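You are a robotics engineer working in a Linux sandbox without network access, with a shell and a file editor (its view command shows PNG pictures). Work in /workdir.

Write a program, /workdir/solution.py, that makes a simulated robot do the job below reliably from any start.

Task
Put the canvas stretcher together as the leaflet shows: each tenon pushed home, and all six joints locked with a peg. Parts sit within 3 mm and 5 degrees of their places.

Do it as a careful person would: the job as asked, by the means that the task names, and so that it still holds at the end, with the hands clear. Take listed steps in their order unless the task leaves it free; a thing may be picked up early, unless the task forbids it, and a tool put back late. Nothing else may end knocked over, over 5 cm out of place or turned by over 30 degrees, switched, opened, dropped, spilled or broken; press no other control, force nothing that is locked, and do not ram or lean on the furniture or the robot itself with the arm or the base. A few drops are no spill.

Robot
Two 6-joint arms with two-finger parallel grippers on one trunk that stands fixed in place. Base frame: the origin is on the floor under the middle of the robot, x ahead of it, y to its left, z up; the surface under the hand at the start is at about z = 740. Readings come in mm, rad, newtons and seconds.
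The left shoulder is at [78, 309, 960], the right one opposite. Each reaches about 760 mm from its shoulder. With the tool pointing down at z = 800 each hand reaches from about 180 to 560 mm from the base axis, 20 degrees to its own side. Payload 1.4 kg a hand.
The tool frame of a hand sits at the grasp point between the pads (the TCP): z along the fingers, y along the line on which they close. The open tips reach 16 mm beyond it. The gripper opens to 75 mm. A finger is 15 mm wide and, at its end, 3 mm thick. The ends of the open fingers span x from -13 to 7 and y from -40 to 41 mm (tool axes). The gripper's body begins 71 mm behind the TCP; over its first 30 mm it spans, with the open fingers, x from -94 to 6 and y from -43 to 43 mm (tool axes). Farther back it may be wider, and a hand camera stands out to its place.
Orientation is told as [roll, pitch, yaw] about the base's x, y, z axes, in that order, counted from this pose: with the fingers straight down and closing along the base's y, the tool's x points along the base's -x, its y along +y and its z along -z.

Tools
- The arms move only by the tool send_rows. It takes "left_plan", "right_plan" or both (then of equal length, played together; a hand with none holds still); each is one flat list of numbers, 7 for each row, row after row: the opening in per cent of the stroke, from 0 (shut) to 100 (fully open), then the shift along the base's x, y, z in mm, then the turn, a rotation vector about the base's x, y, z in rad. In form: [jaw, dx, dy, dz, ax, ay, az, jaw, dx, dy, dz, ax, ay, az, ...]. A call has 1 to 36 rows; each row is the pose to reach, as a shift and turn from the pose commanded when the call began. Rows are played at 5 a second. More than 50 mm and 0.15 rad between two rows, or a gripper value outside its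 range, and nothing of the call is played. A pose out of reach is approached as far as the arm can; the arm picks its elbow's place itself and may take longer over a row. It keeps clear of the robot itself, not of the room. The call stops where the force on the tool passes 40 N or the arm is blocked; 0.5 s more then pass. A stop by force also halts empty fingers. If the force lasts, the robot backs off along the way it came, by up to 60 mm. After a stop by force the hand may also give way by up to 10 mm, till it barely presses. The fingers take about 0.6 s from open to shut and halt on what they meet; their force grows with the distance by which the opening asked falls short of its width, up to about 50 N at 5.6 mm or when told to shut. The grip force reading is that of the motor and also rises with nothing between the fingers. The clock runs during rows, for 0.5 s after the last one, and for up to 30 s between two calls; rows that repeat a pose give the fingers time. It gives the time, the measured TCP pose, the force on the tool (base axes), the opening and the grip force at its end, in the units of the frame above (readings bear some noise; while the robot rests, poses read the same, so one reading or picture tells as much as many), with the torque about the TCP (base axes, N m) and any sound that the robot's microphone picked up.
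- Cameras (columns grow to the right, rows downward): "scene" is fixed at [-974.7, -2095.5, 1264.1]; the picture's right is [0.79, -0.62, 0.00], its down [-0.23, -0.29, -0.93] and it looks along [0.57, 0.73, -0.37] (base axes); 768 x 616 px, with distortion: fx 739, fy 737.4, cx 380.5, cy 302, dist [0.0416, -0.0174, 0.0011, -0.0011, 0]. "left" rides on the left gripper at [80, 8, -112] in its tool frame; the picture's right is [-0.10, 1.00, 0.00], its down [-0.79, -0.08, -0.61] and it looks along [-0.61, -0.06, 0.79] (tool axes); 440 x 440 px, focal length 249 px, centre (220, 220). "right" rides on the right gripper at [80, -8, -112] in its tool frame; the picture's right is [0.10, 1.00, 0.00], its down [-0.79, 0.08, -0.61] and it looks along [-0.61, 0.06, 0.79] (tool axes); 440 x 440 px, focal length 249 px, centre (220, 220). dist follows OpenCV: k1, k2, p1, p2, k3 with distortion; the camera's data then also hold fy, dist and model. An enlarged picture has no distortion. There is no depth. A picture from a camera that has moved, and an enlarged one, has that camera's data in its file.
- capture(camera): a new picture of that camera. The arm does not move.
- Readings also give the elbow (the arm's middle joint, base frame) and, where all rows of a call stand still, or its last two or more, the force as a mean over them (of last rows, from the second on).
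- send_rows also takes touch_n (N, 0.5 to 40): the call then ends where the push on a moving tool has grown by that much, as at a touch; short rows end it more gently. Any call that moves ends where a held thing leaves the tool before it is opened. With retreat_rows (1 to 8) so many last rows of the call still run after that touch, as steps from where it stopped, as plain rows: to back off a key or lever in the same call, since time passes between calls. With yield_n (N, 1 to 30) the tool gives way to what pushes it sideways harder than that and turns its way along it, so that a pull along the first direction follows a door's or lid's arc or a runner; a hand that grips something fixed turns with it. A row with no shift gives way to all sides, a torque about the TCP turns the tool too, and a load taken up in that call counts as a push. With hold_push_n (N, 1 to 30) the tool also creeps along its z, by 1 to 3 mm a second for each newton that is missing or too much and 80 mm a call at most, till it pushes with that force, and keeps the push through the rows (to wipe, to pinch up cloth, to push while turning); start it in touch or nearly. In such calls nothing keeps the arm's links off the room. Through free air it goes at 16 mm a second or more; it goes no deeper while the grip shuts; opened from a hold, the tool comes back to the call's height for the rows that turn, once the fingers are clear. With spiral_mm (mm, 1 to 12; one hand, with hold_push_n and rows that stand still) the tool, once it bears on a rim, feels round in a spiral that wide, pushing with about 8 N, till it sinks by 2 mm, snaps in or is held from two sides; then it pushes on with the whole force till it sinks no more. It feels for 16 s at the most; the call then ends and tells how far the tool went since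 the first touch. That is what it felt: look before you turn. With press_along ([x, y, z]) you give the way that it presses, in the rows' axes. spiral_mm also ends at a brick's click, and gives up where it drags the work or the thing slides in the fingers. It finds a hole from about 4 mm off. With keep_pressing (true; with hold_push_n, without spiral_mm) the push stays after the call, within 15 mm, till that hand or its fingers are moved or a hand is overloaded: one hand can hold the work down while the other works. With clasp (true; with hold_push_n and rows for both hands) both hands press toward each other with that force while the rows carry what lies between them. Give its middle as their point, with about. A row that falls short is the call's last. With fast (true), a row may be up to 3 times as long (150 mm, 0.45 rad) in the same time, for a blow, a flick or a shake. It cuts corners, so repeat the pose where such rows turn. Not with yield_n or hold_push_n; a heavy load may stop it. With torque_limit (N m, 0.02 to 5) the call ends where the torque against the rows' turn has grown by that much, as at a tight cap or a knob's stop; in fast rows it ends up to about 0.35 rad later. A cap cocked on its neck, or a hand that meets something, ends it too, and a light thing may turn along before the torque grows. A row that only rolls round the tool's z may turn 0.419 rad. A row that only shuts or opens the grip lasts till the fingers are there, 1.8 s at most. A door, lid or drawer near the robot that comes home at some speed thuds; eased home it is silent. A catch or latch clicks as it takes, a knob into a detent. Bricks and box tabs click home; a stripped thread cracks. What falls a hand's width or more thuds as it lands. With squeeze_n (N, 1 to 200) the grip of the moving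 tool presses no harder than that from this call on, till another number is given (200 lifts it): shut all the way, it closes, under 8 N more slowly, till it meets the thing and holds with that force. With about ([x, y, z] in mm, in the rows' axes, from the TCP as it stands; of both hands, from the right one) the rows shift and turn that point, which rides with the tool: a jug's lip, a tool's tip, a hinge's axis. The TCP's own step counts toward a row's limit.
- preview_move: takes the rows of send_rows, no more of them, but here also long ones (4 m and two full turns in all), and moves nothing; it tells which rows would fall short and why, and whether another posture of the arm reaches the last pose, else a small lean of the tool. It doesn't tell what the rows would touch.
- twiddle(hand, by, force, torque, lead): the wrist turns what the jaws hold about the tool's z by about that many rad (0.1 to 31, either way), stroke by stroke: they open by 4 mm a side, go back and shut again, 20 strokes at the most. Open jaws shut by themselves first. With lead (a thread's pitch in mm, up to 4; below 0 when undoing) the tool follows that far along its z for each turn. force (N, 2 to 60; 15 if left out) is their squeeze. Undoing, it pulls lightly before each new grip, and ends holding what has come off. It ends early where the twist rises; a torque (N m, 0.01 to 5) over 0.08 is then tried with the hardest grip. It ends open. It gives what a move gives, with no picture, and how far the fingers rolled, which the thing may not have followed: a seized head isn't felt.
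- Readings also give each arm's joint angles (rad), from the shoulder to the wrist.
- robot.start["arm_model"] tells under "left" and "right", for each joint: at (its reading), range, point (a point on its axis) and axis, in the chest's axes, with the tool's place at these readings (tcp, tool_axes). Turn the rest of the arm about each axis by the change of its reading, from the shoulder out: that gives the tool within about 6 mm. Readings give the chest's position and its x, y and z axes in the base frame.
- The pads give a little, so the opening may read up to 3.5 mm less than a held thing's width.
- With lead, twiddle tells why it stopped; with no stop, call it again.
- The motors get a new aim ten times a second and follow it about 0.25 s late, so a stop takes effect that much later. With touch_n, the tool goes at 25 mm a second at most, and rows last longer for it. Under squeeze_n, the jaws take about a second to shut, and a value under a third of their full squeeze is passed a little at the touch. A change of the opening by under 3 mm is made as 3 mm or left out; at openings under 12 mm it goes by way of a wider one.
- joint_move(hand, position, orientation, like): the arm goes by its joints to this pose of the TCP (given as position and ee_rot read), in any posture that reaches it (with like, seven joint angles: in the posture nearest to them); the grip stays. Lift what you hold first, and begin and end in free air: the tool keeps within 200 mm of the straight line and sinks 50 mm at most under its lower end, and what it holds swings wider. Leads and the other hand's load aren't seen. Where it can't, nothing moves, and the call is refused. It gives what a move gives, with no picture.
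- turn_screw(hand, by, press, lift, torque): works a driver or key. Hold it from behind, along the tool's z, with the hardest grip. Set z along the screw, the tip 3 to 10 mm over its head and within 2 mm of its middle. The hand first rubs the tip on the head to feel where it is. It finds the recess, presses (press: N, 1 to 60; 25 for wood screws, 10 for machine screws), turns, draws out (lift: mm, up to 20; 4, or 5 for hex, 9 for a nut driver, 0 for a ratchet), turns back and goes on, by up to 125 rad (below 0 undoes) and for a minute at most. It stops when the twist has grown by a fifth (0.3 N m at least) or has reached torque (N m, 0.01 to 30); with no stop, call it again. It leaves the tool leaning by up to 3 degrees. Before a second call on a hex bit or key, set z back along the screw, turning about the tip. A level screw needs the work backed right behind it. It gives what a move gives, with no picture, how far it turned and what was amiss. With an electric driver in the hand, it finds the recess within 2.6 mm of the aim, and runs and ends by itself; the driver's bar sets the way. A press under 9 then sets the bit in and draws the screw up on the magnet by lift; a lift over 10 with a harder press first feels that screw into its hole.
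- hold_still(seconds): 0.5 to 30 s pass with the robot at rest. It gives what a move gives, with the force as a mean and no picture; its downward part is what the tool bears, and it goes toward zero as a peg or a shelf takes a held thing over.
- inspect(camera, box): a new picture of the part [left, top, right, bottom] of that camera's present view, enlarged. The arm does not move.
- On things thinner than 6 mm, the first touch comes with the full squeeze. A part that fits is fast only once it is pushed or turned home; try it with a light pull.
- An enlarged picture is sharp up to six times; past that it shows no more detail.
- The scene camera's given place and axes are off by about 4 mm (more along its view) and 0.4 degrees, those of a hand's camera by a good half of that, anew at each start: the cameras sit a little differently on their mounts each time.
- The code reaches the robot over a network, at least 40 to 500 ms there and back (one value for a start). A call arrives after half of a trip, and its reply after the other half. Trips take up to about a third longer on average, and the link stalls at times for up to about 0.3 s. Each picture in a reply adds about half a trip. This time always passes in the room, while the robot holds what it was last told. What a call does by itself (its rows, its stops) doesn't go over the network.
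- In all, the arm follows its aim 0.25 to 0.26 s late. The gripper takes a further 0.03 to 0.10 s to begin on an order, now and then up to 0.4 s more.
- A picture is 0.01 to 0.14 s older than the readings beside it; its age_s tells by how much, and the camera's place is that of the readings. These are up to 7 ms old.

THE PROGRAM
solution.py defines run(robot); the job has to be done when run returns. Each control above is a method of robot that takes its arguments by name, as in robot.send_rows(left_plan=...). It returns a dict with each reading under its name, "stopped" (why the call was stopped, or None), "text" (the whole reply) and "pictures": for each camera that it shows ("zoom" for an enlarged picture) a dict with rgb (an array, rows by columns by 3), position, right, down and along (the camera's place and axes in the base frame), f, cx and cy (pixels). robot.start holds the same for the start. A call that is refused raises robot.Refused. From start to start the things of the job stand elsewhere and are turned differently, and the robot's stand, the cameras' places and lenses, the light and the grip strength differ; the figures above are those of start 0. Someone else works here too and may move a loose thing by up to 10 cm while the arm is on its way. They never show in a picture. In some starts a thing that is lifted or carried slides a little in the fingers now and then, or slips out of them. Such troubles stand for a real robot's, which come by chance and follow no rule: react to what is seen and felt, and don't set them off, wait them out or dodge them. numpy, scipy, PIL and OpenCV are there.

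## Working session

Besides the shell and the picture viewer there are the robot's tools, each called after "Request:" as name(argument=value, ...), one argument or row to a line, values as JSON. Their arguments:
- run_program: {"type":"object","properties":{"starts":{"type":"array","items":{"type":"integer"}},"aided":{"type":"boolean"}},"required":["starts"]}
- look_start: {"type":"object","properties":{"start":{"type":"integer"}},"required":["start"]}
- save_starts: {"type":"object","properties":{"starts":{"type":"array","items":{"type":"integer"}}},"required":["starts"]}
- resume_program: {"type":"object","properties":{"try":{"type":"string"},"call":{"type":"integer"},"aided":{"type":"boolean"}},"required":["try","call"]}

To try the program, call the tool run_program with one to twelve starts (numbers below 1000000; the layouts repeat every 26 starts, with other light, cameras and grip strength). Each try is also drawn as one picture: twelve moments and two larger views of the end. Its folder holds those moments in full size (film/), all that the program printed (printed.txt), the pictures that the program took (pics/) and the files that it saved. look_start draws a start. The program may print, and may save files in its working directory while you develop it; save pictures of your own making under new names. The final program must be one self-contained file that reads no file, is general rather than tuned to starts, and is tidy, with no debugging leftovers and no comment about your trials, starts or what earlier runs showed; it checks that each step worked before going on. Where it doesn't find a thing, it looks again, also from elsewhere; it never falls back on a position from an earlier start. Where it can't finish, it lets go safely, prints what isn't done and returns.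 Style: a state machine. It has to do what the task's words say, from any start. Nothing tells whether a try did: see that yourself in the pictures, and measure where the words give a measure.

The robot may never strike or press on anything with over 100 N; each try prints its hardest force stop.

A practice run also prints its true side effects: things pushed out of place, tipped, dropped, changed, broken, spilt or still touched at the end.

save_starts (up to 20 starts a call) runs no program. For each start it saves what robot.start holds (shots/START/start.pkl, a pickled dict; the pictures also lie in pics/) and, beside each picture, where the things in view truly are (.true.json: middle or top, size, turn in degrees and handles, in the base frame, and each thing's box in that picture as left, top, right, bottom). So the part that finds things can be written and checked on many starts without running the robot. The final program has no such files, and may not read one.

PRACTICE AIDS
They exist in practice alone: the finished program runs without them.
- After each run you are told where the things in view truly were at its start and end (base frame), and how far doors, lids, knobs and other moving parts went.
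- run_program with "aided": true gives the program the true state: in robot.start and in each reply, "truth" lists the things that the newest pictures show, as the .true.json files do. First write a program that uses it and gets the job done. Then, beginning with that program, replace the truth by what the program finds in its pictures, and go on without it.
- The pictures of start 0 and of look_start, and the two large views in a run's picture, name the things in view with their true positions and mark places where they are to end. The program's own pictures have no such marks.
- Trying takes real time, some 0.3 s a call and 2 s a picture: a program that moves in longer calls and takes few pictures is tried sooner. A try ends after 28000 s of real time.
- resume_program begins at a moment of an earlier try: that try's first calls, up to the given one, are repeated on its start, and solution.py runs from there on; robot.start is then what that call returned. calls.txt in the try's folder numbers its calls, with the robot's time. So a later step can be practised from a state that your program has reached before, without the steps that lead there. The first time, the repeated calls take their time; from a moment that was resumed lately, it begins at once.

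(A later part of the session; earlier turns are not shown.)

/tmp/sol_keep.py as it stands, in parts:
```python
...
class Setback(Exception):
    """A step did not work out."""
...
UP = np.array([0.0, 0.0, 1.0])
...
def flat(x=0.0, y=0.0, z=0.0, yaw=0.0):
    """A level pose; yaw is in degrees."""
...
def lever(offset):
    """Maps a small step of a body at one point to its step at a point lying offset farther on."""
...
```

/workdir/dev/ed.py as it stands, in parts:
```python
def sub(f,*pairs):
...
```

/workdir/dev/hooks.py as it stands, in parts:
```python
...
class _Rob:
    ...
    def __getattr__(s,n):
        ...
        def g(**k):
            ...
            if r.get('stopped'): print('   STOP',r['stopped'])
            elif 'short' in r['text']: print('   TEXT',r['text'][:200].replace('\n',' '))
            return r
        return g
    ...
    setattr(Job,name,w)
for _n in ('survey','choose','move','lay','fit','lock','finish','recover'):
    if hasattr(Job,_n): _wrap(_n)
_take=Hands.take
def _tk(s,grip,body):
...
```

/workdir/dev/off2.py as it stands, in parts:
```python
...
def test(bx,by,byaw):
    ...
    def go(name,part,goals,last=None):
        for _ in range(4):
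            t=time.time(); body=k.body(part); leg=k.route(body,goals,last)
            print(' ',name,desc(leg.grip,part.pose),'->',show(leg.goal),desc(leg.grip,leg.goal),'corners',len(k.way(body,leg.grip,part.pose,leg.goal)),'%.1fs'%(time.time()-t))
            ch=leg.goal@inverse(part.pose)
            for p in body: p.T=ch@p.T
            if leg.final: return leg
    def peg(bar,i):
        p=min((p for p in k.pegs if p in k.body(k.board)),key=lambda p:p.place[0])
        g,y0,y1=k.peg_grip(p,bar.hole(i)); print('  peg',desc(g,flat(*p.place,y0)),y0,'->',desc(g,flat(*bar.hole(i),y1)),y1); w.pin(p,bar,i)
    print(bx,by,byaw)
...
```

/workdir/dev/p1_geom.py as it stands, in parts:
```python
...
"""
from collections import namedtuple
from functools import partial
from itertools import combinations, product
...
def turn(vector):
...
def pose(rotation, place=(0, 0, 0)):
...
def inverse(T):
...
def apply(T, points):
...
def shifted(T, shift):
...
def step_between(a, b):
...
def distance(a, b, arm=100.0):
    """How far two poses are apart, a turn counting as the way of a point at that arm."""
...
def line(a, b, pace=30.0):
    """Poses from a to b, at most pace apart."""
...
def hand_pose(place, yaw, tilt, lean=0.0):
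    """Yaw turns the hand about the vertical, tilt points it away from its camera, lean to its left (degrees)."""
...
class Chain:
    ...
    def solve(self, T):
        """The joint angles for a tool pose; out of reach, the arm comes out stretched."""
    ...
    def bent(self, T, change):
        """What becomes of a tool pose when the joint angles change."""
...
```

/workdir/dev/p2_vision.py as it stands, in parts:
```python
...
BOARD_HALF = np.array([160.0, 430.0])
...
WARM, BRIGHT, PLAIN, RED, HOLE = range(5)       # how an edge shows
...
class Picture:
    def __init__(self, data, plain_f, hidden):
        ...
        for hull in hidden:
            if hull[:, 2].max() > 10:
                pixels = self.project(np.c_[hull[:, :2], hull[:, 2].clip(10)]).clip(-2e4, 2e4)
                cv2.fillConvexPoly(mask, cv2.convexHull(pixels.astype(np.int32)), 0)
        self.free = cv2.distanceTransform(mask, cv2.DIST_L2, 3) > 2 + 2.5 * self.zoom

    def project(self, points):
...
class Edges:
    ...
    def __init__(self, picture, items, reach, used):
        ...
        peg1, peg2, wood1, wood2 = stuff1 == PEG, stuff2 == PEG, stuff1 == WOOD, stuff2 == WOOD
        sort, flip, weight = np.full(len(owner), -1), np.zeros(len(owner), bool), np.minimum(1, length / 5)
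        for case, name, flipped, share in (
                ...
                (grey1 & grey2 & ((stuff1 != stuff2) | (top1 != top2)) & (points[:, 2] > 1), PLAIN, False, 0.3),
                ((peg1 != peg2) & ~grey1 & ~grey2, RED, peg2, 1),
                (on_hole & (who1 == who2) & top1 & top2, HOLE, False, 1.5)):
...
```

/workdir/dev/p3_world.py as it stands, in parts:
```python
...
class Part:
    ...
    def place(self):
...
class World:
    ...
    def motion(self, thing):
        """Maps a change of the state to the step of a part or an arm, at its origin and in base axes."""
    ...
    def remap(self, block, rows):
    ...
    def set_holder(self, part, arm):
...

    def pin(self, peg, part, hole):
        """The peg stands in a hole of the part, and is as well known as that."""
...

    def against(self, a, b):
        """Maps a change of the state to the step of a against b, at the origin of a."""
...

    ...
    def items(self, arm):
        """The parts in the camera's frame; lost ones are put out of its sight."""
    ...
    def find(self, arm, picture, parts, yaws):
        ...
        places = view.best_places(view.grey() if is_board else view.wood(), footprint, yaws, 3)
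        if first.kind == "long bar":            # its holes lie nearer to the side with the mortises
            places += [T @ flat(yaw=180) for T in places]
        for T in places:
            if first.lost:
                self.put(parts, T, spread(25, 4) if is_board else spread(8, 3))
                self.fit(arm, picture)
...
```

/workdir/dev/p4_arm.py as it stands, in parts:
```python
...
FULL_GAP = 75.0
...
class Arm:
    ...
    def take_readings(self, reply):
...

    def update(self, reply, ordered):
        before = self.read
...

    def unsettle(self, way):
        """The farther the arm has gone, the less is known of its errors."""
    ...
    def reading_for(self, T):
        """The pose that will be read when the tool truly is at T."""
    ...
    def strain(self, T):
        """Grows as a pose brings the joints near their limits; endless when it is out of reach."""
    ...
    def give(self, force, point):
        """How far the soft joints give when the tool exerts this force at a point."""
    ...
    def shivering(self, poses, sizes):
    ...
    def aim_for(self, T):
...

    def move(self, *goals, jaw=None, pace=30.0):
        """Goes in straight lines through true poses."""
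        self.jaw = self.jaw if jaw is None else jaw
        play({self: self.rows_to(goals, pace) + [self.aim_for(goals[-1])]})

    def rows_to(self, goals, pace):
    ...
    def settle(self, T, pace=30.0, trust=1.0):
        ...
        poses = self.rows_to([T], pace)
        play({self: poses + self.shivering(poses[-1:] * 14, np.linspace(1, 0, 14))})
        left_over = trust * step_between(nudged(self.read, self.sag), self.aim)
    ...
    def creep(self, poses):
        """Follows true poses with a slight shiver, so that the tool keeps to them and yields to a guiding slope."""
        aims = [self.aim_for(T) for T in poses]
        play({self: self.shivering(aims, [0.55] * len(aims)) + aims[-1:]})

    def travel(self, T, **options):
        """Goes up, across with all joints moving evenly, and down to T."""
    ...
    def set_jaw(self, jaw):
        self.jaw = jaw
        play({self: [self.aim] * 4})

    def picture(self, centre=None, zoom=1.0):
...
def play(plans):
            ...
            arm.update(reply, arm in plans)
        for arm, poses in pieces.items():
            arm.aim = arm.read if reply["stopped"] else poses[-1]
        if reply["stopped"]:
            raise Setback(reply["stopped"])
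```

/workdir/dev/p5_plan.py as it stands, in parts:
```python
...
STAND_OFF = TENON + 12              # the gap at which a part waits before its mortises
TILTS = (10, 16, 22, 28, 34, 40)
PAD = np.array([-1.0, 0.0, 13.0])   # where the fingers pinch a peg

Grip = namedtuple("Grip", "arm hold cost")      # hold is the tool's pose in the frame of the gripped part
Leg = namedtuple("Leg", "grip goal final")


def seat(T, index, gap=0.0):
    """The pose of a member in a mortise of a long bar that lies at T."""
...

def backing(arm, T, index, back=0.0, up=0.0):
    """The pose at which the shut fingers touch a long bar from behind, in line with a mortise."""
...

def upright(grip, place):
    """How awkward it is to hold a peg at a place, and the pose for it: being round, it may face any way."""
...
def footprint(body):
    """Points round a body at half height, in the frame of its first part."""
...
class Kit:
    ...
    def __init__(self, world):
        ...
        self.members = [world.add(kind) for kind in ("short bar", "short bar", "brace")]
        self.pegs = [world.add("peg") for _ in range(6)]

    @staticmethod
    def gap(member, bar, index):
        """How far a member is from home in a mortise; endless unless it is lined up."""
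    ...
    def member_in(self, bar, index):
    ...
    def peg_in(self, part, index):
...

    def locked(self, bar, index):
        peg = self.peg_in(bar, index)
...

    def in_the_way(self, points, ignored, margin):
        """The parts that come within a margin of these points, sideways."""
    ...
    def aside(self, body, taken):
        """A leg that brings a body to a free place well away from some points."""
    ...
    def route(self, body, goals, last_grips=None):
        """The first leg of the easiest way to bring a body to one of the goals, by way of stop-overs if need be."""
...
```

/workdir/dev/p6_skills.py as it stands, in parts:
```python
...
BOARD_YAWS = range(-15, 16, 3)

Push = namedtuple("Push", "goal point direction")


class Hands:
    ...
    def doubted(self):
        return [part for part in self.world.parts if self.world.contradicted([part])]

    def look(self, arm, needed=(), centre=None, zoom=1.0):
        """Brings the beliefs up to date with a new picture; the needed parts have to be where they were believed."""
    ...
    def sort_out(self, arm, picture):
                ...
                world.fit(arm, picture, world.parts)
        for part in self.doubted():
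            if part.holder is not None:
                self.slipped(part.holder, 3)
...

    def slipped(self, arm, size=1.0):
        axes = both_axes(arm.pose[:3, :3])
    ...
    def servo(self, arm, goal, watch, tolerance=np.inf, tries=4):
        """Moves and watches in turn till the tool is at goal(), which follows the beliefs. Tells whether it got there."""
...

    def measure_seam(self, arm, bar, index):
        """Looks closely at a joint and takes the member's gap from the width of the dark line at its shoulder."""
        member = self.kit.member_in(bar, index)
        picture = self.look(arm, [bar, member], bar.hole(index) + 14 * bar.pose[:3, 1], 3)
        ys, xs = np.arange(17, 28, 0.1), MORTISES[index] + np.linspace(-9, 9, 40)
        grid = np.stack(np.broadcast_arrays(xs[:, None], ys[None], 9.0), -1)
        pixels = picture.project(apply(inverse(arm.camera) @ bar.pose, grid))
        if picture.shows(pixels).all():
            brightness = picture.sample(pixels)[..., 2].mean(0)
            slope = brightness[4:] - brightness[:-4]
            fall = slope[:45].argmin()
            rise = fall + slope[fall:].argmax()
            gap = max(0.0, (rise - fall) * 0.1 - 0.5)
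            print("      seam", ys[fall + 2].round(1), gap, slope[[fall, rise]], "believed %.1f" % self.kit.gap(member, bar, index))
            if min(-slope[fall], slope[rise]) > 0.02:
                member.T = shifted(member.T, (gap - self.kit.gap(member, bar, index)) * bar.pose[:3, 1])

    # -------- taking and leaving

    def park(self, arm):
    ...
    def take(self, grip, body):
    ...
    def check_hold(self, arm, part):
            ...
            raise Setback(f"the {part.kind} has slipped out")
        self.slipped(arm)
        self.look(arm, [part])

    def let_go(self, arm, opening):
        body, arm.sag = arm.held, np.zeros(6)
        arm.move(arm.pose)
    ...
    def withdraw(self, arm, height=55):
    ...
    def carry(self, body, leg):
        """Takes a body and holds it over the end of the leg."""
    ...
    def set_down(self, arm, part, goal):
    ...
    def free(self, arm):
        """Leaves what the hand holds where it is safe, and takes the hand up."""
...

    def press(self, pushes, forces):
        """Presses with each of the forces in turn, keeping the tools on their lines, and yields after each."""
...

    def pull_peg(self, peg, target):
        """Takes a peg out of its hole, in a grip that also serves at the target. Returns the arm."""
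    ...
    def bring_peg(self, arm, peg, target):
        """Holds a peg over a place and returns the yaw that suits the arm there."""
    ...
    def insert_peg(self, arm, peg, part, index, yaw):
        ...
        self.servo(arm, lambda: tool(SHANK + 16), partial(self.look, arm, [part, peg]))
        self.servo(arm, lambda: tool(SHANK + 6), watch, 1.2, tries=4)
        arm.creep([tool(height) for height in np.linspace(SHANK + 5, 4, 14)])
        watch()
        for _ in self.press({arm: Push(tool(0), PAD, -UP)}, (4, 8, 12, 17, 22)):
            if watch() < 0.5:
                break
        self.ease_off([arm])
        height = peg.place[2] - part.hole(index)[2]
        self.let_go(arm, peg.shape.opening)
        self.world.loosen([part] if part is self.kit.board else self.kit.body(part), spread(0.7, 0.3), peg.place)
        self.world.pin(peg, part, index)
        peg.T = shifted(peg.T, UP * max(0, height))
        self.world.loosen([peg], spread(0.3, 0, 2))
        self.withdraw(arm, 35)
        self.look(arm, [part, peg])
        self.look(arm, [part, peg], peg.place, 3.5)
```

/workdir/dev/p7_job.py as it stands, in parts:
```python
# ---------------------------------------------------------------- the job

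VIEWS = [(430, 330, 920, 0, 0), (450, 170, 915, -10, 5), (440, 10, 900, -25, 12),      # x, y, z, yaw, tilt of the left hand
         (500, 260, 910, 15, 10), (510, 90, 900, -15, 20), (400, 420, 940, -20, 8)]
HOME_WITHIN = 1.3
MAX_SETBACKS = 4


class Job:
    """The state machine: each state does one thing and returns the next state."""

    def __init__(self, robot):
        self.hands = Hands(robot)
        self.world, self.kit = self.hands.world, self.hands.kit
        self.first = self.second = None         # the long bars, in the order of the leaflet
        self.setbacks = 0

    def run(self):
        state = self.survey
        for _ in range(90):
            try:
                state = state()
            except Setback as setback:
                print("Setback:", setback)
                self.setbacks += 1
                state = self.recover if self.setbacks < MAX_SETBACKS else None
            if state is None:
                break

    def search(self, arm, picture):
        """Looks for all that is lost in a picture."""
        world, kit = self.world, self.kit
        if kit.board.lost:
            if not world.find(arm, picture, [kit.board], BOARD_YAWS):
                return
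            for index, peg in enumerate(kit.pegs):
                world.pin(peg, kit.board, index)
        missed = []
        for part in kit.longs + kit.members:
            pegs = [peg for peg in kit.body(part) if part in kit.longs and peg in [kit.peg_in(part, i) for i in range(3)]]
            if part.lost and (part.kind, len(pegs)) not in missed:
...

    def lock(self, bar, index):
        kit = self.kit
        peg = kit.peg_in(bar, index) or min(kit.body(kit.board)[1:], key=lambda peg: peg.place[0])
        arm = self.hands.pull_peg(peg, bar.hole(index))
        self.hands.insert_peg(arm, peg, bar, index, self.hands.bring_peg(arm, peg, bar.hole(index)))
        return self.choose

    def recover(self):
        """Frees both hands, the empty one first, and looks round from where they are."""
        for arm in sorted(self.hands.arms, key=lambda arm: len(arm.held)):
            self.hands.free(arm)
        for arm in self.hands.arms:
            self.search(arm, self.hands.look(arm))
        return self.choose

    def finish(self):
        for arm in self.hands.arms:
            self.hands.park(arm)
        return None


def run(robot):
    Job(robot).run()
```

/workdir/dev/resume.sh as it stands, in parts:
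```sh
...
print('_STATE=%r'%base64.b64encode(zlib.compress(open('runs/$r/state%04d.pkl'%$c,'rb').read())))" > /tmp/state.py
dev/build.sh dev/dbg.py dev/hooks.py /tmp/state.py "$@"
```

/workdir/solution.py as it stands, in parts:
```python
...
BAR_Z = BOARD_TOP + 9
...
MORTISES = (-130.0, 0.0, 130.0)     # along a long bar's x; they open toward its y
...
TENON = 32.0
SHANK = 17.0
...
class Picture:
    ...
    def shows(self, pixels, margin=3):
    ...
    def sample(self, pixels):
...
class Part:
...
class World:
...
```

```bash
cd /workdir/dev; cat ed.py; cp -r /workdir/dev /workdir/dev_bak1; python3 - <<'E'
from ed import sub
sub('p2_vision.py',
('''            if hull[:, 2].max() > 10:
                pixels = self.project(np.c_[hull[:, :2], hull[:, 2].clip(10)]).clip(-2e4, 2e4)
''','''            front, behind = hull[hull[:, 2] > 10], hull[hull[:, 2] <= 10]
            cuts = [a + (b - a) * (a[2] - 10) / (a[2] - b[2]) for a, b in product(front, behind)]
            if len(front):
                pixels = self.project(np.vstack([front, *cuts])).clip(-2e4, 2e4)
'''),
('''        sort, flip, weight = np.full''','''        grazing = -seen @ items[0][1][:3, 2] < 0.35 * np.linalg.norm(seen, axis=1)
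        before_leaflet = grazing & (points[:, 0] > BOARD_HALF[0] - 1) & (grey1 != grey2)
        sort, flip, weight = np.full'''),
('''                ((peg1 != peg2) & ~grey1''','''                (before_leaflet, PLAIN, False, 0.3),
                ((peg1 != peg2) & ~grey1'''))
sub('p3_world.py',
(('    def pin(self','    def against'),'''    def attach(self, part, base, T):
        """The part sits at T in the frame of the base, and is as well known as that."""
        part.T, part.holder, part.lost = base.pose @ T, None, base.lost
        self.remap(part.block, lever(part.place - base.place) @ self.motion(base))
        self.set_holder(part, base.holder)

    def pin(self, peg, part, hole, height=0.0):
        self.attach(peg, part, flat(*part.shape.holes[hole] + UP * height))

'''),
('''        if first.kind == "long bar":            # its holes lie nearer to the side with the mortises
            places += [T @ flat(yaw=180) for T in places]
''','''        if first.kind == "long bar":            # its holes lie nearer to the side with the mortises
            places += [T @ flat(yaw=180) for T in places]
        if first.lost and first.place.any():
            places.append(first.pose)
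'''))
sub('p4_arm.py',
(('        for arm, poses in pieces.items():\n            arm.aim','raise Setback(reply["stopped"])'),'''        trouble = reply["stopped"] or next((row for row in reply["text"].splitlines() if "out of reach" in row), None)
        for arm, poses in pieces.items():
            arm.aim = arm.read if trouble else poses[-1]
        if trouble:
            '''),
('raise Setback(reply["stopped"])','raise Setback(trouble)'))
E
tail -22 p4_arm.py
```

```text
def sub(f,*pairs):
    f='/workdir/dev/'+f; s=open(f).read()
    for a,b in pairs:
        if isinstance(a,tuple):
            i=s.index(a[0]); j=s.index(a[1],i) if a[1] else len(s); s=s[:i]+b+s[j:]
        else:
            assert s.count(a)==1,(f,a,s.count(a)); s=s.replace(a,b)
    open(f,'w').write(s)
        hidden += [apply(inverse(self.camera) @ other.pose, hull) for hull in finger_hulls(other.gap) + [HAND_BODY, camera]]
        return Picture(data, plain["f"], hidden)


def play(plans):
    """Plays lists of commanded poses, of one arm or of both together."""
    first, total = next(iter(plans)), max(map(len, plans.values()))
    for start in range(0, total, 36):
        count = min(36, total - start)
        pieces = {arm: (poses[start:] + poses[-1:] * count)[:count] for arm, poses in plans.items()}
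        reply = first.robot.send_rows(**{
            arm.side + "_plan": [float(v) for T in poses for v in (100 * arm.jaw / FULL_GAP, *step_between(arm.aim, T))]
            for arm, poses in pieces.items()})
        for arm in first.world.arms:
            arm.update(reply, arm in plans)
        trouble = reply["stopped"] or next((row for row in reply["text"].splitlines() if "out of reach" in row), None)
        for arm, poses in pieces.items():
            arm.aim = arm.read if trouble else poses[-1]
        if trouble:
            raise Setback(trouble)
```

```bash
cd /workdir/dev; python3 - <<'E'
from ed import sub
sub('p4_arm.py',
(('\n\ndef play(plans)',None),'\n'),
('''    def move(self, *goals''','''    def play(self, aims):
        """Sends a list of commanded poses."""
        for start in range(0, len(aims), 36):
            piece = aims[start:start + 36]
            rows = [float(v) for T in piece for v in (100 * self.jaw / FULL_GAP, *step_between(self.aim, T))]
            reply = self.robot.send_rows(**{self.side + "_plan": rows})
            for arm in self.world.arms:
                before = arm.read
                arm.take_readings(reply)
                arm.unsettle(distance(before, arm.read, 150) + 8 * (arm is self))
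            trouble = reply["stopped"] or next((row for row in reply["text"].splitlines() if "out of reach" in row), None)
            self.aim = self.read if trouble else piece[-1]
            if trouble:
                raise Setback(trouble)

    def move(self, *goals'''),
(('    def update(self, reply','    def unsettle'),''),
('play({self: self.rows_to(goals, pace) + [self.aim_for(goals[-1])]})','self.play(self.rows_to(goals, pace) + [self.aim_for(goals[-1])])'),
('play({self: poses + self.shivering(poses[-1:] * 14, np.linspace(1, 0, 14))})','self.play(poses + self.shivering(poses[-1:] * 14, np.linspace(1, 0, 14)))'),
('play({self: self.shivering(aims, [0.55] * len(aims)) + aims[-1:]})','self.play(self.shivering(aims, [0.55] * len(aims)) + aims[-1:])'),
('''        play({self: [self.aim] * 4})
''','''        self.play([self.aim] * 4)

    def press(self, goal, point, direction, forces):
        """Presses a point of the tool with each of the forces in turn, keeping it on its line; yields after each."""
        goal, bias = self.reading_for(goal), np.linalg.solve(self.jacobian, self.sag)
        for force in forces:
            miss = step_between(self.read, goal)
            miss[:3] -= direction * (miss[:3] @ direction)
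            bias += 0.4 * np.linalg.solve(self.jacobian, miss)
            self.unsettle(100)
            self.ramp(self.chain.bent(goal, self.give(force * direction, apply(self.pose, point)) + bias))
            yield force

    def ramp(self, aim):
        self.play(line(self.aim, aim, 8) + [aim] * 3)

    def ease_off(self):
        self.ramp(self.read)
'''))
sub('p5_plan.py',
('''PAD = np.array([-1.0, 0.0, 13.0])   # where the fingers pinch a peg
''','''PAD = np.array([-1.0, 0.0, 13.0])   # where the fingers pinch a peg
TIP = np.array([5.0, 0.0, 16.0])
'''),
('''Leg = namedtuple("Leg", "grip goal final")
''','''Leg = namedtuple("Leg", "grip goal final")
Lock = namedtuple("Lock", "member peg home")
'''),
(('def backing(','def upright'),'''def holding(arm, T, index, height=0.0, aside=0.0):
    """The pose at which shut fingers hold down a long bar that lies at T, beside a mortise; None if that is off the bar."""
    x = MORTISES[index] - 100 * arm.sign
    if abs(x) > 110:
        return None
    return T @ hand_pose((x - aside * arm.sign, 0, 9 + height), 90 - 90 * arm.sign, 35) @ flat(*-TIP)


def connected(part, links):
    parts = [part]
    for known in parts:
        parts += [b for link in links for a, b in (link, link[::-1]) if a is known and b and b not in parts]
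    return parts


'''),
('''        self.pegs = [world.add("peg") for _ in range(6)]
''','''        self.pegs = [world.add("peg") for _ in range(6)]
        self.locks = {}                         # by long bar and mortise
'''),
(('    def locked(self','    def in_the_way'),'''    def lock(self, bar, index):
        member = self.member_in(bar, index)
        flip = flat(yaw=0 if member.pose[:3, 0] @ bar.pose[:3, 1] > 0 else 180)
        self.locks[bar, index] = Lock(member, self.peg_in(bar, index), seat(flat(), index) @ flip)

    def body(self, part, without=None):
        """The part and all that is stuck together with it."""
        links = [(bar, self.member_in(bar, i)) for bar in self.longs for i in range(3)]
        links += [(base, self.peg_in(base, i)) for base in self.longs + [self.board] for i in range(len(base.shape.holes))]
        return connected(part, [link for link in links if link[0] is not without])

    def units(self):
        """The parts, grouped by what is locked together."""
        links, units = [(bar, part) for (bar, _), lock in self.locks.items() for part in lock[:2]], []
        for part in self.world.parts:
            if not any(part in unit for unit in units):
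                units.append(connected(part, links))
        return units

    def tighten(self, root):
        """Believes all that is locked to a part to be where the joints have it, give or take their play."""
        known, play = [root], spread(0.3, 0.6, 0, 0.5 if root.holder else 0)
        for base in known:
            for (bar, index), (member, peg, home) in self.locks.items():
                for a, b, T in ((bar, member, home), (member, bar, inverse(home)), (bar, peg, flat(*bar.shape.holes[index]))):
                    if a is base and b not in known:
                        self.world.attach(b, a, T)
                        self.world.loosen([b], play, bar.hole(index))
                        known.append(b)

'''))
sub('p6_skills.py',
('''
Push = namedtuple("Push", "goal point direction")
''',''),
('''        return [part for part in self.world.parts if self.world.contradicted([part])]''','''        return [unit for unit in self.kit.units() if self.world.contradicted(unit)]'''),
(('        for part in self.doubted():\n            if part.holder','    def slipped'),'''        for unit in self.doubted():
            part = unit[0]
            if part.holder is not None:
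                self.slipped(part.holder, 3)
            elif part is not board:
                world.loosen(unit if part.kind == "peg" else self.kit.body(part), spread(4, 1.5))
                world.loosen(unit, spread(1.5, 0.5))
            self.kit.tighten(part)
        before = world.snapshot()
        world.fit(arm, picture, [board])
        lost = [part for unit in self.doubted() for part in unit if part is not board and part.holder is None]
        if lost:
            world.restore(before)
            for part in lost:
                part.lost = True
            world.fit(arm, picture, [board])

'''),
(('    def measure_seam','    # -------- taking'),'''    def measure_seam(self, arm, bar, index):
        """Looks closely at a joint; the member's gap is the width of the dark line at its shoulder."""
        member = self.kit.member_in(bar, index)
        self.look(arm, [bar, member])
        picture = self.look(arm, [bar, member], bar.hole(index) + 14 * bar.pose[:3, 1], 3)
        ys, xs = np.arange(17, 28, 0.1), MORTISES[index] + np.linspace(-9, 9, 40)
        grid = np.stack(np.broadcast_arrays(xs[:, None], ys[None], 9.0), -1)
        pixels = picture.project(apply(inverse(arm.camera) @ bar.pose, grid))
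        brightness = picture.sample(pixels)[..., 2].mean(0)
        slope = brightness[4:] - brightness[:-4]
        fall = slope[:45].argmin()
        rise = fall + slope[fall:].argmax()
        if picture.shows(pixels).all() and min(-slope[fall], slope[rise]) > 0.02:
            return max(0.0, (rise - fall) * 0.1 - 0.5)
        return self.kit.gap(member, bar, index)

'''),
('''        self.slipped(arm)
        self.look(arm, [part])

    def let_go''','''        self.slipped(arm)
        self.kit.tighten(part)
        self.look(arm, [part])

    def let_go'''),
(('    def press(self, pushes','    def pull_peg'),'''    @contextmanager
    def holding_down(self, arm, bar, index):
        """Keeps a long bar pressed onto the board for the while."""
        def tool(height, aside=0.0):
            return holding(arm, bar.pose, index, height, aside)

        watch = partial(self.look, arm, [bar])
        arm.travel(tool(60, 120), jaw=0)
        try:
            arm.move(tool(50))
            watch()
            self.servo(arm, lambda: tool(14), watch, 4, tries=3)
            arm.move(tool(-1), pace=3)
            list(arm.press(tool(0), TIP, -UP, (4, 9, 14)))
            yield
        finally:
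            arm.ease_off()
            above = shifted(arm.pose, UP * 60)
            arm.move(above, shifted(above, (0, 120 * arm.sign, 0)))

    def join(self, arm, member, bar, index):
        """Slides a held member along the board into a mortise and pushes it home; the other hand holds the long bar."""
        world, kit = self.world, self.kit
        flip = flat(yaw=0 if member.pose[:3, 0] @ bar.pose[:3, 1] > 0 else 180)
        beside = [part for part in kit.body(bar) if part.holder is None]
        hover = 2 if len(arm.held) == 1 else 0

        def tool(gap, height=-1.0, aside=0.0):
            """Till the tenon is in, the member is tipped toward it, so that this end rests on the board."""
            dip = pose(turn((0, -0.015 * np.clip((gap - 12) / 12, 0, 1), 0)), (0, aside, height))
            return seat(bar.pose, index, gap) @ dip @ flip @ inverse(member.T)

        def watch(pushed=0.2):
            world.loosen(beside, spread(2.5 * pushed, 1.2 * pushed), bar.place)
            for unit in kit.units():
                if unit[0] in beside:
                    world.loosen(unit, spread(0.7 * pushed, 0.2 * pushed))
            self.slipped(arm, 0.3)
            for eye in (arm.other, arm):
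                self.look(eye, [bar, member])
            return kit.gap(member, bar, index)

        if member.place[2] > BAR_Z + 20:
            self.servo(arm, lambda: tool(STAND_OFF, 16), partial(self.look, arm, [bar, member]))
        with self.holding_down(arm.other, bar, index):
            watch(1)
            for wiggle in (0, 1.5, 3, 3, 4.5, 4.5):
                if kit.gap(member, bar, index) < TENON - 5:
                    break
                self.servo(arm, lambda: tool(TENON + 7, hover), watch, 1.6, tries=3)
                gaps = np.linspace(TENON + 5, TENON - 11, 30 if wiggle else 12)
                arm.creep([tool(gap, -1, wiggle * np.sin((TENON - gap) * 1.1) * (gap < TENON)) for gap in gaps])
                watch(1)
            if kit.gap(member, bar, index) > TENON - 5:
                raise Setback(f"the {member.kind} does not go into its mortise")
            arm.creep([tool(gap, 0) for gap in np.linspace(kit.gap(member, bar, index), -2, 12)])
            watch(1)
            for force in arm.press(tool(0, 0), PAD, -bar.pose[:3, 1], (2, 3.5, 5, 6.5)):
                if watch(1) < 0.7 and force > 3:
                    break
            arm.ease_off()
            self.let_go(arm, member.shape.opening)
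        self.withdraw(arm)

'''),
('''        for _ in self.press({arm: Push(tool(0), PAD, -UP)}, (4, 8, 12, 17, 22)):
            if watch() < 0.5:
                break
        self.ease_off([arm])
        height = peg.place[2] - part.hole(index)[2]
''','''        for _ in arm.press(tool(0), PAD, -UP, (4, 8, 12, 17, 22)):
            if watch() < 0.5:
                break
        arm.ease_off()
        height = peg.place[2] - part.hole(index)[2]
        if height > SHANK - 8:
            arm.move(tool(SHANK + 8), pace=4)
            raise Setback("a peg does not go home")
'''),
('''        self.servo(arm, lambda: tool(SHANK + 6), watch, 1.2, tries=4)
        arm.creep([tool(height) for height in np.linspace(SHANK + 5, 4, 14)])
        watch()
''','''        for _ in range(4):
            self.servo(arm, lambda: tool(SHANK + 6), watch, 1.2, tries=4)
            arm.creep([tool(height) for height in np.linspace(SHANK + 5, 4, 14)])
            if watch() < SHANK - 3:
                break
        else:
            arm.move(tool(SHANK + 8), pace=4)
            raise Setback("a peg does not find its hole")
'''),
('''        self.world.pin(peg, part, index)
        peg.T = shifted(peg.T, UP * max(0, height))
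''','''        self.world.pin(peg, part, index, max(0, height))
'''),
('''        self.look(arm, [part, peg], peg.place, 3.5)
''','''        self.look(arm, [part, peg], peg.place, 3.5)
        return peg.place[2] - part.hole(index)[2]
'''))
sub('p1_geom.py',('from functools','from contextlib import contextmanager\nfrom functools'),('import namedtuple','import Counter, namedtuple'))
open('p7_job.py','w').write('''
# ---------------------------------------------------------------- the job

VIEWS = [(430, 330, 920, 0, 0), (450, 170, 915, -10, 5), (440, 10, 900, -25, 12),      # x, y, z, yaw, tilt of the left hand
         (500, 260, 910, 15, 10), (510, 90, 900, -15, 20), (400, 420, 940, -20, 8)]
HOME_WITHIN = 1.3
MAX_SETBACKS = 6
MAX_STATES = 150


class Job:
    """The state machine: each state does one thing and returns the next state."""

    def __init__(self, robot):
        self.robot, self.hands = robot, Hands(robot)
        self.world, self.kit = self.hands.world, self.hands.kit
        self.first = self.second = None         # the long bars, in the order of the leaflet
        self.seams = {}                         # the gaps measured since parts were last joined, by long bar and mortise
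        self.pushes = Counter()

    def run(self):
        state, setbacks = self.survey, 0
        for _ in range(MAX_STATES):
            try:
                state = state()
            except (Setback, self.robot.Refused) as setback:
                print("Setback:", setback)
                setbacks += 1
                state = self.recover if setbacks < MAX_SETBACKS else None
            if state is None:
                break
        self.finish()

    def search(self, arm, picture):
        """Looks for all that is lost in a picture."""
        world, kit = self.world, self.kit
        if kit.board.lost:
            if not world.find(arm, picture, [kit.board], BOARD_YAWS):
                return
            for index, peg in enumerate(kit.pegs):
                world.pin(peg, kit.board, index)
        for unit in kit.units():
            if unit[0].lost and unit[0].kind != "peg":
                world.find(arm, picture, unit, range(0, 180 if len(unit) == 1 else 360, 6))

    def survey(self):
        for views in (VIEWS[:3], VIEWS[3:]):
            for arm in self.hands.arms:
                self.hands.park(arm.other)
                for x, y, z, yaw, tilt in views:
                    arm.travel(hand_pose((x, y * arm.sign, z), yaw * arm.sign, tilt), jaw=FULL_GAP)
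                    self.search(arm, self.hands.look(arm))
            if not any(part.lost for part in self.world.parts):
                return self.choose
        raise Setback("not found: " + ", ".join(part.kind for part in self.world.parts if part.lost))

    def choose(self):
        """Picks the first step of the leaflet that is not done."""
        kit, work_place = self.kit, self.kit.work_place()
        if any(part.lost for part in self.world.parts):
            return self.survey
        for unit in kit.units():
            kit.tighten(unit[0])
        self.first, self.second = sorted(kit.longs, key=lambda bar: (
            -sum(((bar, i) in kit.locks) + (kit.member_in(bar, i) is not None) for i in range(3)),
            distance(bar.pose, work_place)))
        for bar in (self.first, self.second):
            empty = [index for index in (0, 2, 1) if kit.member_in(bar, index) is None]
            unlocked = [index for index in (2, 1, 0) if (bar, index) not in kit.locks]
            if not unlocked:
                continue
            if distance(bar.pose, work_place) > (20 if len(empty) == 3 else 45):
                frame, waiting = kit.members[2], seat(work_place, 1, STAND_OFF)
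                waiting = waiting @ flat(yaw=0 if apply(inverse(frame.pose), self.first.place)[0] > 0 else 180)
                if bar is self.second and len(empty) == 3 and distance(frame.pose, waiting) > 25:
                    return partial(self.lay, frame, waiting)
                return partial(self.lay, bar, work_place)
            if empty:
                return partial(self.fit, bar, empty[0] if bar is self.first else 1)
            for joint in [(bar, index) for index in unlocked if kit.peg_in(bar, index) is None]:
                if joint not in self.seams:
                    return partial(self.check, *joint)
                if self.seams[joint] > HOME_WITHIN + 0.4 * max(0, self.pushes[joint] - 1):
                    return partial(self.fit, *joint)
            return partial(self.lock, bar, unlocked[0])
        return None

    def move(self, body, leg):
        self.hands.carry(body, leg)
        self.hands.set_down(leg.grip.arm, body[0], leg.goal)
        return self.choose

    def clearing(self, body, goal, ignored=()):
        """The state that clears away what lies where a body is to go, if anything does."""
        taken = apply(goal, footprint(body))
        for part in self.kit.in_the_way(taken, body + list(ignored) + self.kit.body(self.kit.board), 7):
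            blocker = self.kit.body(part)
            return partial(self.move, blocker, self.kit.aside(blocker, taken))
        return None

    def lay(self, part, goal):
        body = self.kit.body(part)
        return self.clearing(body, goal) or partial(self.move, body, self.kit.route(body, [goal]))

    def fit(self, bar, index):
        """Brings a member, or the frame by its brace, before a mortise and pushes it home."""
        kit, hands = self.kit, self.hands
        engaged = kit.member_in(bar, index)
        if engaged or index == 1:
            member = engaged or kit.members[2]
        else:
            member = min((short for short in kit.members[:2] if bar not in kit.body(short)),
                         key=lambda short: distance(short.pose, bar.pose, 0))
        body = kit.body(member, bar)
        grips = [grip for grip in kit.grips(body, (-10, 0, 10)) if holding(grip.arm.other, bar.pose, index) is not None]
        goals = [member.pose] if engaged else [seat(bar.pose, index, STAND_OFF) @ flat(yaw=yaw) for yaw in (0, 180)]
        if len(body) > 1:
            goals = [max(goals, key=lambda T: np.linalg.norm(apply(T @ inverse(member.pose), self.first.place) - bar.place))]
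        clearing = not engaged and self.clearing(body, goals[0], kit.body(bar))
        if clearing:
            return clearing
        leg = kit.route(body, goals, grips)
        if not leg.final:
            return partial(self.move, body, leg)
        if distance(member.pose, leg.goal) > 25:
            hands.carry(body, leg)
        else:
            hands.take(leg.grip, body)
        self.seams.clear()
        hands.join(leg.grip.arm, member, bar, index)
        self.pushes[bar, index] += 1
        return partial(self.check, bar, index)

    def check(self, bar, index):
        """Measures a seam from close by."""
        view = bar.pose @ hand_pose((MORTISES[index], 45, 65), 90, 20)
        arm = min(self.hands.arms, key=lambda arm: arm.strain(view) + distance(arm.pose, view) / 1000)
        if self.kit.member_in(bar, index) is not None:
            self.hands.park(arm.other)
            arm.travel(view, jaw=FULL_GAP)
            self.seams[bar, index] = self.hands.measure_seam(arm, bar, index)
        return self.choose

    def lock(self, bar, index):
        kit, hands = self.kit, self.hands
        peg = kit.peg_in(bar, index) or min(kit.body(kit.board)[1:], key=lambda peg: peg.place[0])
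        arm = hands.pull_peg(peg, bar.hole(index))
        yaw = hands.bring_peg(arm, peg, bar.hole(index))
        self.seams[bar, index] = np.inf         # if the peg should not go in, the member gets another push
        if hands.insert_peg(arm, peg, bar, index, yaw) < HOME_WITHIN:
            kit.lock(bar, index)
        return self.choose

    def recover(self):
        """Frees both hands, the empty one first, and looks round from where they are."""
        for arm in sorted(self.hands.arms, key=lambda arm: len(arm.held)):
            self.hands.free(arm)
        for arm in self.hands.arms:
            self.search(arm, self.hands.look(arm))
        return self.choose

    def finish(self):
        for arm in self.hands.arms:
            self.hands.free(arm)
            self.hands.park(arm)
        print("locked", len(self.kit.locks))


def run(robot):
    Job(robot).run()
''')
sub('hooks.py',("'lock','finish','recover')","'lock','finish','recover','check','inspect')"),
("print('   TEXT',r['text'][:200].replace('\\n',' '))","print('   TEXT',[l for l in r['text'].splitlines() if 'short' in l])"),
("_take=Hands.take","""_ms=Hands.measure_seam
def _m(s,arm,bar,i):
    g=_ms(s,arm,bar,i); print('     seam %.1f believed %.1f'%(g,s.kit.gap(s.kit.member_in(bar,i),bar,i))); return g
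Hands.measure_seam=_m
_take=Hands.take"""))
E
cd ..; dev/build.sh dev/dbg.py dev/hooks.py; python3 -m pyflakes solution.py 2>/dev/null | head
```

```text
(no output)
```

Request:
run_program(
  starts=[2,4,0],
)

```text
start 2: the program ran to its end; ended at 971 s after 466 calls; force stops 0; side effects: none; picture: runs/024_start2/film.png
truly, at the start (base frame, mm): long stretcher bar middle [449.0, 45.0, 761.0], turned -91.0 degrees; long stretcher bar middle [568.0, 298.0, 761.0], turned 179.0 degrees; short stretcher bar middle [561.0, -182.0, 761.0], turned -91.0 degrees; short stretcher bar middle [559.0, -267.0, 761.0], turned -91.0 degrees; narrow cross brace middle [569.0, 388.0, 761.0], turned -91.0 degrees; locking peg middle [433.0, -345.0, 768.0], turned -91.0 degrees; locking peg middle [483.0, -345.0, 768.0], turned -91.0 degrees; locking peg middle [533.0, -346.0, 768.0], turned -91.0 degrees; locking peg middle [583.0, -347.0, 768.0], turned -91.0 degrees; locking peg middle [633.0, -348.0, 768.0], turned -91.0 degrees; locking peg middle [683.0, -348.0, 768.0], turned -91.0 degrees
truly, at the end (base frame, mm): long stretcher bar middle [681.0, 0.0, 761.0], turned 91.0 degrees; long stretcher bar middle [530.0, 322.0, 761.0], turned 89.0 degrees; short stretcher bar middle [583.0, -133.0, 761.0], turned -88.0 degrees; short stretcher bar middle [579.0, 128.0, 761.0], turned 91.0 degrees; narrow cross brace middle [580.0, 0.0, 761.0], turned 90.0 degrees; locking peg middle [676.0, 130.0, 768.0], turned 102.0 degrees; locking peg middle [679.0, 0.0, 768.0], turned 87.0 degrees; locking peg middle [681.0, -130.0, 768.0], turned 108.0 degrees; locking peg middle [583.0, -347.0, 768.0], turned -91.0 degrees; locking peg middle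 [633.0, -348.0, 768.0], turned -91.0 degrees; locking peg middle [683.0, -348.0, 768.0], turned -91.0 degrees
5 761.0 | -0.0 -0.0 90.0] gaps -0.1 0.3 -0.2 pegs 0.0 0.0 -0.0
== call 435 t 913 lay L2[563.5 296.1 761.0 | 0.0 0.0 178.2] [429.3 -1.0 761.0 | -0.0 -0.0 -91.7]
== call 435 t 913 move L2+0[563.5 296.1 761.0 | 0.0 0.0 178.2] left hold [0.0 0.0 10.5 | 180.0 22.0 -0.0] -> [524.8 321.6 761.0 | 0.0 0.0 88.3]
     take L2 left [0.0 0.0 10.5 | 180.0 22.0 -0.0]
  199 L take<carry<move L2:104/1.00(16/1.0)
  200 L take L2:112/1.00(16/1.0)
  201 L take L2:112/1.00(16/1.0)
  202 L take<carry<move L2:86/1.00(16/1.0)
     gap 39.2 in hand [0.0 2.4 12.0 | -179.8 21.8 0.0]
  203 L check_hold<carry<move L2:79/1.00(16/1.0)
  204 L check_hold<carry<move L2:94/0.99(24/1.0)
  205 L set_down<move L2:88/0.99(16/1.0)
  206 L set_down<move 
== call 455 t 959 choose L1[672.9 -3.3 761.0 | -0.0 -0.0 90.1] gaps -0.0 0.0 -0.0 pegs -0.0 0.0 0.0
== call 455 t 959 lay L2[526.4 321.6 761.0 | -0.0 0.0 88.3] [430.1 -1.0 761.0 | -0.0 -0.0 -91.7]
Setback: no room to put the short bar aside
== call 455 t 959 recover
  207 R recover 
  208 L recover 
== call 457 t 959 choose L1[673.5 -3.7 761.0 | -0.0 -0.0 90.4] gaps -0.0 0.0 0.0 pegs 0.0 0.0 -0.0
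== call 457 t 959 lay L2[526.2 321.5 761.0 | -0.0 0.0 88.4] [430.1 -1.0 761.0 | -0.0 -0.0 -91.8]
Setback: no room to put the short bar aside
== call 457 t 959 recover
  209 R recover 
  210 L recover 
== call 459 t 959 choose L1[673.6 -4.2 761.0 | -0.0 -0.0 90.4] gaps -0.0 0.0 0.1 pegs 0.0 0.0 -0.0
== call 459 t 959 lay L2[526.1 321.3 761.0 | -0.0 0.0 88.4] [430.2 -1.0 761.0 | -0.0 -0.0 -91.8]
Setback: no room to put the short bar aside
== call 459 t 959 recover
  211 R recover 
  212 L recover 
== call 461 t 959 choose L1[673.6 -4.5 761.0 | -0.0 -0.0 90.4] gaps -0.0 0.0 0.1 pegs -0.0 0.0 0.0
== call 461 t 959 lay L2[526.0 321.1 761.0 | -0.0 0.0 88.4] [430.2 -1.0 761.0 | -0.0 -0.0 -91.8]
Setback: no room to put the short bar aside
== call 461 t 959 recover
  213 R recover 
  214 L recover 
== call 463 t 959 choose L1[673.5 -4.8 761.0 | -0.0 -0.0 90.4] gaps -0.0 0.0 0.1 pegs -0.0 0.0 0.0
== call 463 t 959 lay L2[526.0 320.9 761.0 | -0.0 0.0 88.4] [430.2 -1.0 761.0 | -0.0 -0.0 -91.8]
Setback: no room to put the short bar aside
== call 463 t 959 recover
  215 R recover 
  216 L recover 
== call 465 t 959 choose L1[673.5 -5.0 761.0 | -0.0 -0.0 90.4] gaps -0.0 0.0 0.1 pegs -0.0 0.0 0.0
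== call 465 t 959 lay L2[526.0 320.7 761.0 | -0.0 0.0 88.4] [430.2 -1.0 761.0 | -0.0 -0.0 -91.8]
Setback: no room to put the short bar aside
== call 465 t 959 finish
locked 3

start 4: the program ran to its end; ended at 1602 s after 812 calls; force stops 0; side effects: none; picture: runs/024_start4/film.png
truly, at the start (base frame, mm): long stretcher bar middle [451.0, 84.0, 761.0], turned -92.0 degrees; long stretcher bar middle [575.0, 335.0, 761.0], turned 178.0 degrees; short stretcher bar middle [559.0, -145.0, 761.0], turned -92.0 degrees; short stretcher bar middle [556.0, -230.0, 761.0], turned -92.0 degrees; narrow cross brace middle [578.0, 425.0, 761.0], turned -92.0 degrees
truly, at the end (base frame, mm): long stretcher bar middle [633.0, -13.0, 761.0], turned 87.0 degrees; long stretcher bar middle [432.0, -2.0, 761.0], turned -93.0 degrees; short stretcher bar middle [525.0, -137.0, 761.0], turned -93.0 degrees; short stretcher bar middle [539.0, 122.0, 761.0], turned 87.0 degrees; narrow cross brace middle [533.0, -8.0, 761.0], turned 87.0 degrees; locking peg middle [638.0, 117.0, 768.0], turned 121.0 degrees; locking peg middle [631.0, -13.0, 768.0], turned 76.0 degrees; locking peg middle [624.0, -142.0, 768.0], turned 118.0 degrees; locking peg middle [427.0, -132.0, 768.0], turned -92.0 degrees; locking peg middle [435.0, -2.0, 768.0], turned -104.0 degrees; locking peg middle [441.0, 128.0, 768.0], turned -84.0 degrees; stretcher work board middle [566.0, 80.0, 755.0], turned -92.0 degrees
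28.8 -0.1 10.2 | -0.3 -0.1 103.1] F [-0.2  0.7  8. ]
  362 R watch<insert_peg<lock L2:72/0.99(15/1.0) p11:21/0.96(1/1.0) rel [-128.7 -0.3 10.3 | -0.5 -0.6 103.2] F [-0.5 -0.7 12.4]
  363 R watch<insert_peg<lock L2:71/0.94(15/1.0) p11:21/0.96(1/1.0) rel [-128.7 -0.5 10.4 | -0.2 -0.9 103.0] F [-0.9  0.1 17.3]
  364 R watch<insert_peg<lock L2:71/0.94(15/1.0) p11:21/1.00(1/1.0) rel [-128.8 -0.6 10.4 | -0.3 -0.8 103.0] F [-2.9 -1.2 21.8]
   SORTED OUT, lost: []
  365 R insert_peg<lock bd0:87/0.03(72/0.0) L2:104/0.99(8/1.0) p11:16/0.96(7/0.9) rel [-127.6 -3.8 13.1 | -0.0 -0.0 0.7] F [-0.4 -1.4 -1. ]
  366 R insert_peg<lock L2:63/1.00(20/1.0) p11:45/1.00(18/1.0) rel [-128.3 -1.3 11.2 | -0.0 -0.0 0.7] F [-0.4 -1.4 -1. ]
== call 779 t 1540 choose L1[636.8 -11.3 761.0 | -0.0 -0.0 87.2] gaps 0.0 -0.0 0.0 pegs 0.0 0.0 -0.0 L2[437.1 -1.7 761.0 | 0.0 0.0 -93.7] gaps -1.9 -0.0 1.8 pegs 2.2 -0.0 0.0
== call 779 t 1540 lock L2[437.1 -1.4 761.0 | 0.0 0.0 -92.8] 0
     take p11 left [-3.2 0.0 21.1 | 180.0 10.0 180.0]
  367 L take<pull_peg<lock p11:13/1.00(3/1.0)
  368 L take p11:13/1.00(4/1.0)
  369 L take p11:15/0.90(5/1.0)
  370 L take<pull_peg<lock 
     gap 14.4 in hand [-3.0 -1.5 23.7 | -179.9 10.1 -179.9]
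  371 L check_hold<pull_peg<lock p11:10/1.00(2/1.0)
  372 L check_hold<bring_peg<lock p11:9/1.00(2/1.0)
  373 L insert_peg<lock L2:107/1.00(20/1.0) p11:10/1.00(3/1.0) rel [-130.5 3.0 43.2 | -0.3 -0.4 92.9] F [-2.1  0.1 -0.3]
  374 L watch<insert_peg L2:103/1.00(38/1.0) p11:26/0.89(10/0.8) rel [-129.9 1.3 31.4 | 0.1 -0.0 92.9] F [ 0.   0.4 -0.4]
  375 L watch<insert_peg<lock L2:79/1.00(21/1.0) p11:19/0.85(5/0.5) rel [-130.1 2.0 11.9 | 0.3 -0.2 92.7] F [ 0.8 -0.7 -0.4]
  376 L watch<insert_peg<lock L2:79/1.00(21/1.0) p11:19/0.89(5/0.6) rel [-130.2 1.5 9.7 | -0.0 -0.1 92.6] F [ 0.2 -0.7  3.3]
  377 L watch<insert_peg<lock L2:77/0.99(21/1.0) p11:21/0.85(6/0.7) rel [-130.1 1.5 9.6 | 0.1 0.3 92.6] F [ 0.6 -0.2  5.7]
  378 L watch<insert_peg<lock L2:78/1.00(21/1.0) p11:21/0.92(6/0.9) rel [-130.2 1.5 9.3 | -0.0 0.3 92.4] F [-0.5  0.4 11.7]
  379 L insert_peg<lock L2:97/1.00(10/1.0) p11:13/1.00(3/1.0) rel [-129.8 1.9 8.7 | -0.0 0.0 -0.0] F [-0.1  0.2 -0.4]
  380 L insert_peg<lock L2:69/1.00(21/1.0) p11:35/1.00(13/1.0) rel [-130.0 1.9 8.2 | -0.0 0.0 -0.0] F [-0.1  0.2 -0.4]
== call 811 t 1598 choose L1[635.0 -10.8 761.0 | -0.0 -0.0 87.1] gaps 0.0 0.3 0.1 pegs 0.0 0.0 -0.0 L2[434.7 -1.3 761.0 | 0.0 0.0 -92.8] gaps 0.7 0.3 0.3 pegs -0.8 0.0 0.0
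== call 811 t 1598 finish
locked 6

start 0: the program ran to its end; ended at 1934 s after 891 calls; force stops 0; side effects: none; picture: runs/024_start0/film.png
truly, at the start (base frame, mm): long stretcher bar middle [450.0, 69.0, 761.0], turned -91.0 degrees; long stretcher bar middle [570.0, 322.0, 761.0], turned 179.0 degrees; short stretcher bar middle [560.0, -158.0, 761.0], turned -91.0 degrees; short stretcher bar middle [559.0, -243.0, 761.0], turned -91.0 degrees; narrow cross brace middle [572.0, 412.0, 761.0], turned -91.0 degrees; locking peg middle [432.0, -320.0, 768.0], turned -91.0 degrees; locking peg middle [482.0, -321.0, 768.0], turned -91.0 degrees; locking peg middle [532.0, -322.0, 768.0], turned -91.0 degrees; locking peg middle [582.0, -323.0, 768.0], turned -91.0 degrees; locking peg middle [632.0, -324.0, 768.0], turned -91.0 degrees; locking peg middle [682.0, -325.0, 768.0], turned -91.0 degrees
truly, at the end (base frame, mm): long stretcher bar middle [682.0, -3.0, 761.0], turned 89.0 degrees; long stretcher bar middle [525.0, 282.0, 761.0], turned 37.0 degrees; short stretcher bar middle [580.0, -132.0, 761.0], turned -90.0 degrees; short stretcher bar middle [584.0, 129.0, 761.0], turned 89.0 degrees; narrow cross brace middle [582.0, -2.0, 761.0], turned 89.0 degrees; locking peg middle [681.0, 127.0, 768.0], turned 97.0 degrees; locking peg middle [679.0, -3.0, 768.0], turned 78.0 degrees; locking peg middle [678.0, -133.0, 768.0], turned 103.0 degrees; locking peg middle [582.0, -324.0, 768.0], turned -91.0 degrees; locking peg middle [632.0, -325.0, 768.0], turned -91.0 degrees; locking peg middle [682.0, -325.0, 768.0], turned -91.0 degrees; stretcher work board middle [564.0, 67.0, 755.0], turned -91.0 degrees
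egs 0.0 0.0 -0.0
== call 835 t 1790 lay br5[510.3 -11.3 761.0 | 0.0 -0.0 88.1] [569.0 -3.1 761.0 | 0.0 0.0 -1.0]
== call 835 t 1790 move br5+6[510.3 -11.3 761.0 | 0.0 -0.0 88.1] right hold [27.1 0.0 10.5 | 180.0 40.0 180.0] -> [569.0 -3.1 761.0 | 0.0 0.0 -1.0]
     take br5 right [27.1 0.0 10.5 | 180.0 40.0 180.0]
  396 R take<carry<move bd0:31/0.79(18/0.6) L2:45/0.88(6/0.3) br5:62/1.00(0/0.0)
  397 R take L2:27/0.81(5/0.0) br5:70/1.00(0/0.0)
  398 R take br5:71/0.96(2/1.0)
  399 R take<carry<move br5:59/0.98(1/0.0)
     gap 27.1 in hand [26.6 2.9 12.2 | -179.7 39.9 -179.9]
  400 R check_hold<carry<move L2:22/0.69(3/0.0) br5:58/1.00(0/0.0)
  401 R check_hold<carry<move br5:53/1.00(0/0.0)
  402 R set_down<move br5:59/1.00(1/1.0)
  403 R set_down<move br5:60/1.00(2/1.0)
  404 R set_down<move 
== call 857 t 1845 choose L1[669.9 -3.4 761.0 | -0.0 -0.0 89.2] gaps -0.1 0.0 -0.3 pegs 0.0 0.0 -0.0
== call 857 t 1845 lay L2[556.8 323.1 761.0 | 0.0 0.0 179.0] [425.6 -0.6 761.0 | -0.0 0.0 -91.1]
== call 857 t 1845 move L2+0[556.8 323.1 761.0 | 0.0 0.0 179.0] left hold [0.0 0.0 10.5 | 180.0 22.0 -0.0] -> [518.2 349.1 761.0 | 0.0 -0.0 88.9]
     take L2 left [0.0 0.0 10.5 | 180.0 22.0 -0.0]
  405 L take<carry<move L2:104/1.00(16/1.0)
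  406 L take L2:111/1.00(16/1.0)
  407 L take L2:112/1.00(16/1.0)
  408 L take<carry<move bd0:17/0.82(5/0.4) L2:87/1.00(16/1.0)
     gap 39.4 in hand [-0.3 2.4 11.8 | -179.7 21.6 0.1]
  409 L check_hold<carry<move L2:80/1.00(16/1.0)
  410 L check_hold<carry<move L2:91/0.99(18/1.0)
  411 L set_down<move L2:91/0.99(16/1.0)
  412 L set_down<move 
== call 877 t 1894 choose L1[669.6 0.2 761.0 | 0.0 -0.0 89.3] gaps -0.0 -0.1 -0.1 pegs -0.0 0.0 0.0
== call 877 t 1894 lay L2[518.0 350.3 761.0 | 0.0 0.0 88.9] [425.9 -0.6 761.0 | -0.0 0.0 -91.1]
== call 877 t 1894 move L2+0[518.0 350.3 761.0 | 0.0 0.0 88.9] left hold [0.0 0.0 10.5 | 180.0 22.0 180.0] -> [516.2 228.1 761.0 | 0.0 0.0 -1.1]
     take L2 left [0.0 0.0 10.5 | 180.0 22.0 180.0]
  413 L take<carry<move L2:101/0.98(16/1.0)
  414 L take L2:109/1.00(16/1.0)
  415 L take L2:111/0.98(16/1.0)
  416 L take<carry<move L2:85/1.00(16/1.0)
     gap 39.4 in hand [-0.0 -2.1 11.0 | 179.7 21.9 179.7]
  417 L check_hold<carry<move L2:77/1.00(16/1.0)
   STOP stopped in row 12 (left hand): the held thing left the tool; the commanded pose is now the measured one
Setback: stopped in row 12 (left hand): the held thing left the tool; the commanded pose is now the measured one
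== call 889 t 1929 finish
locked 3
```

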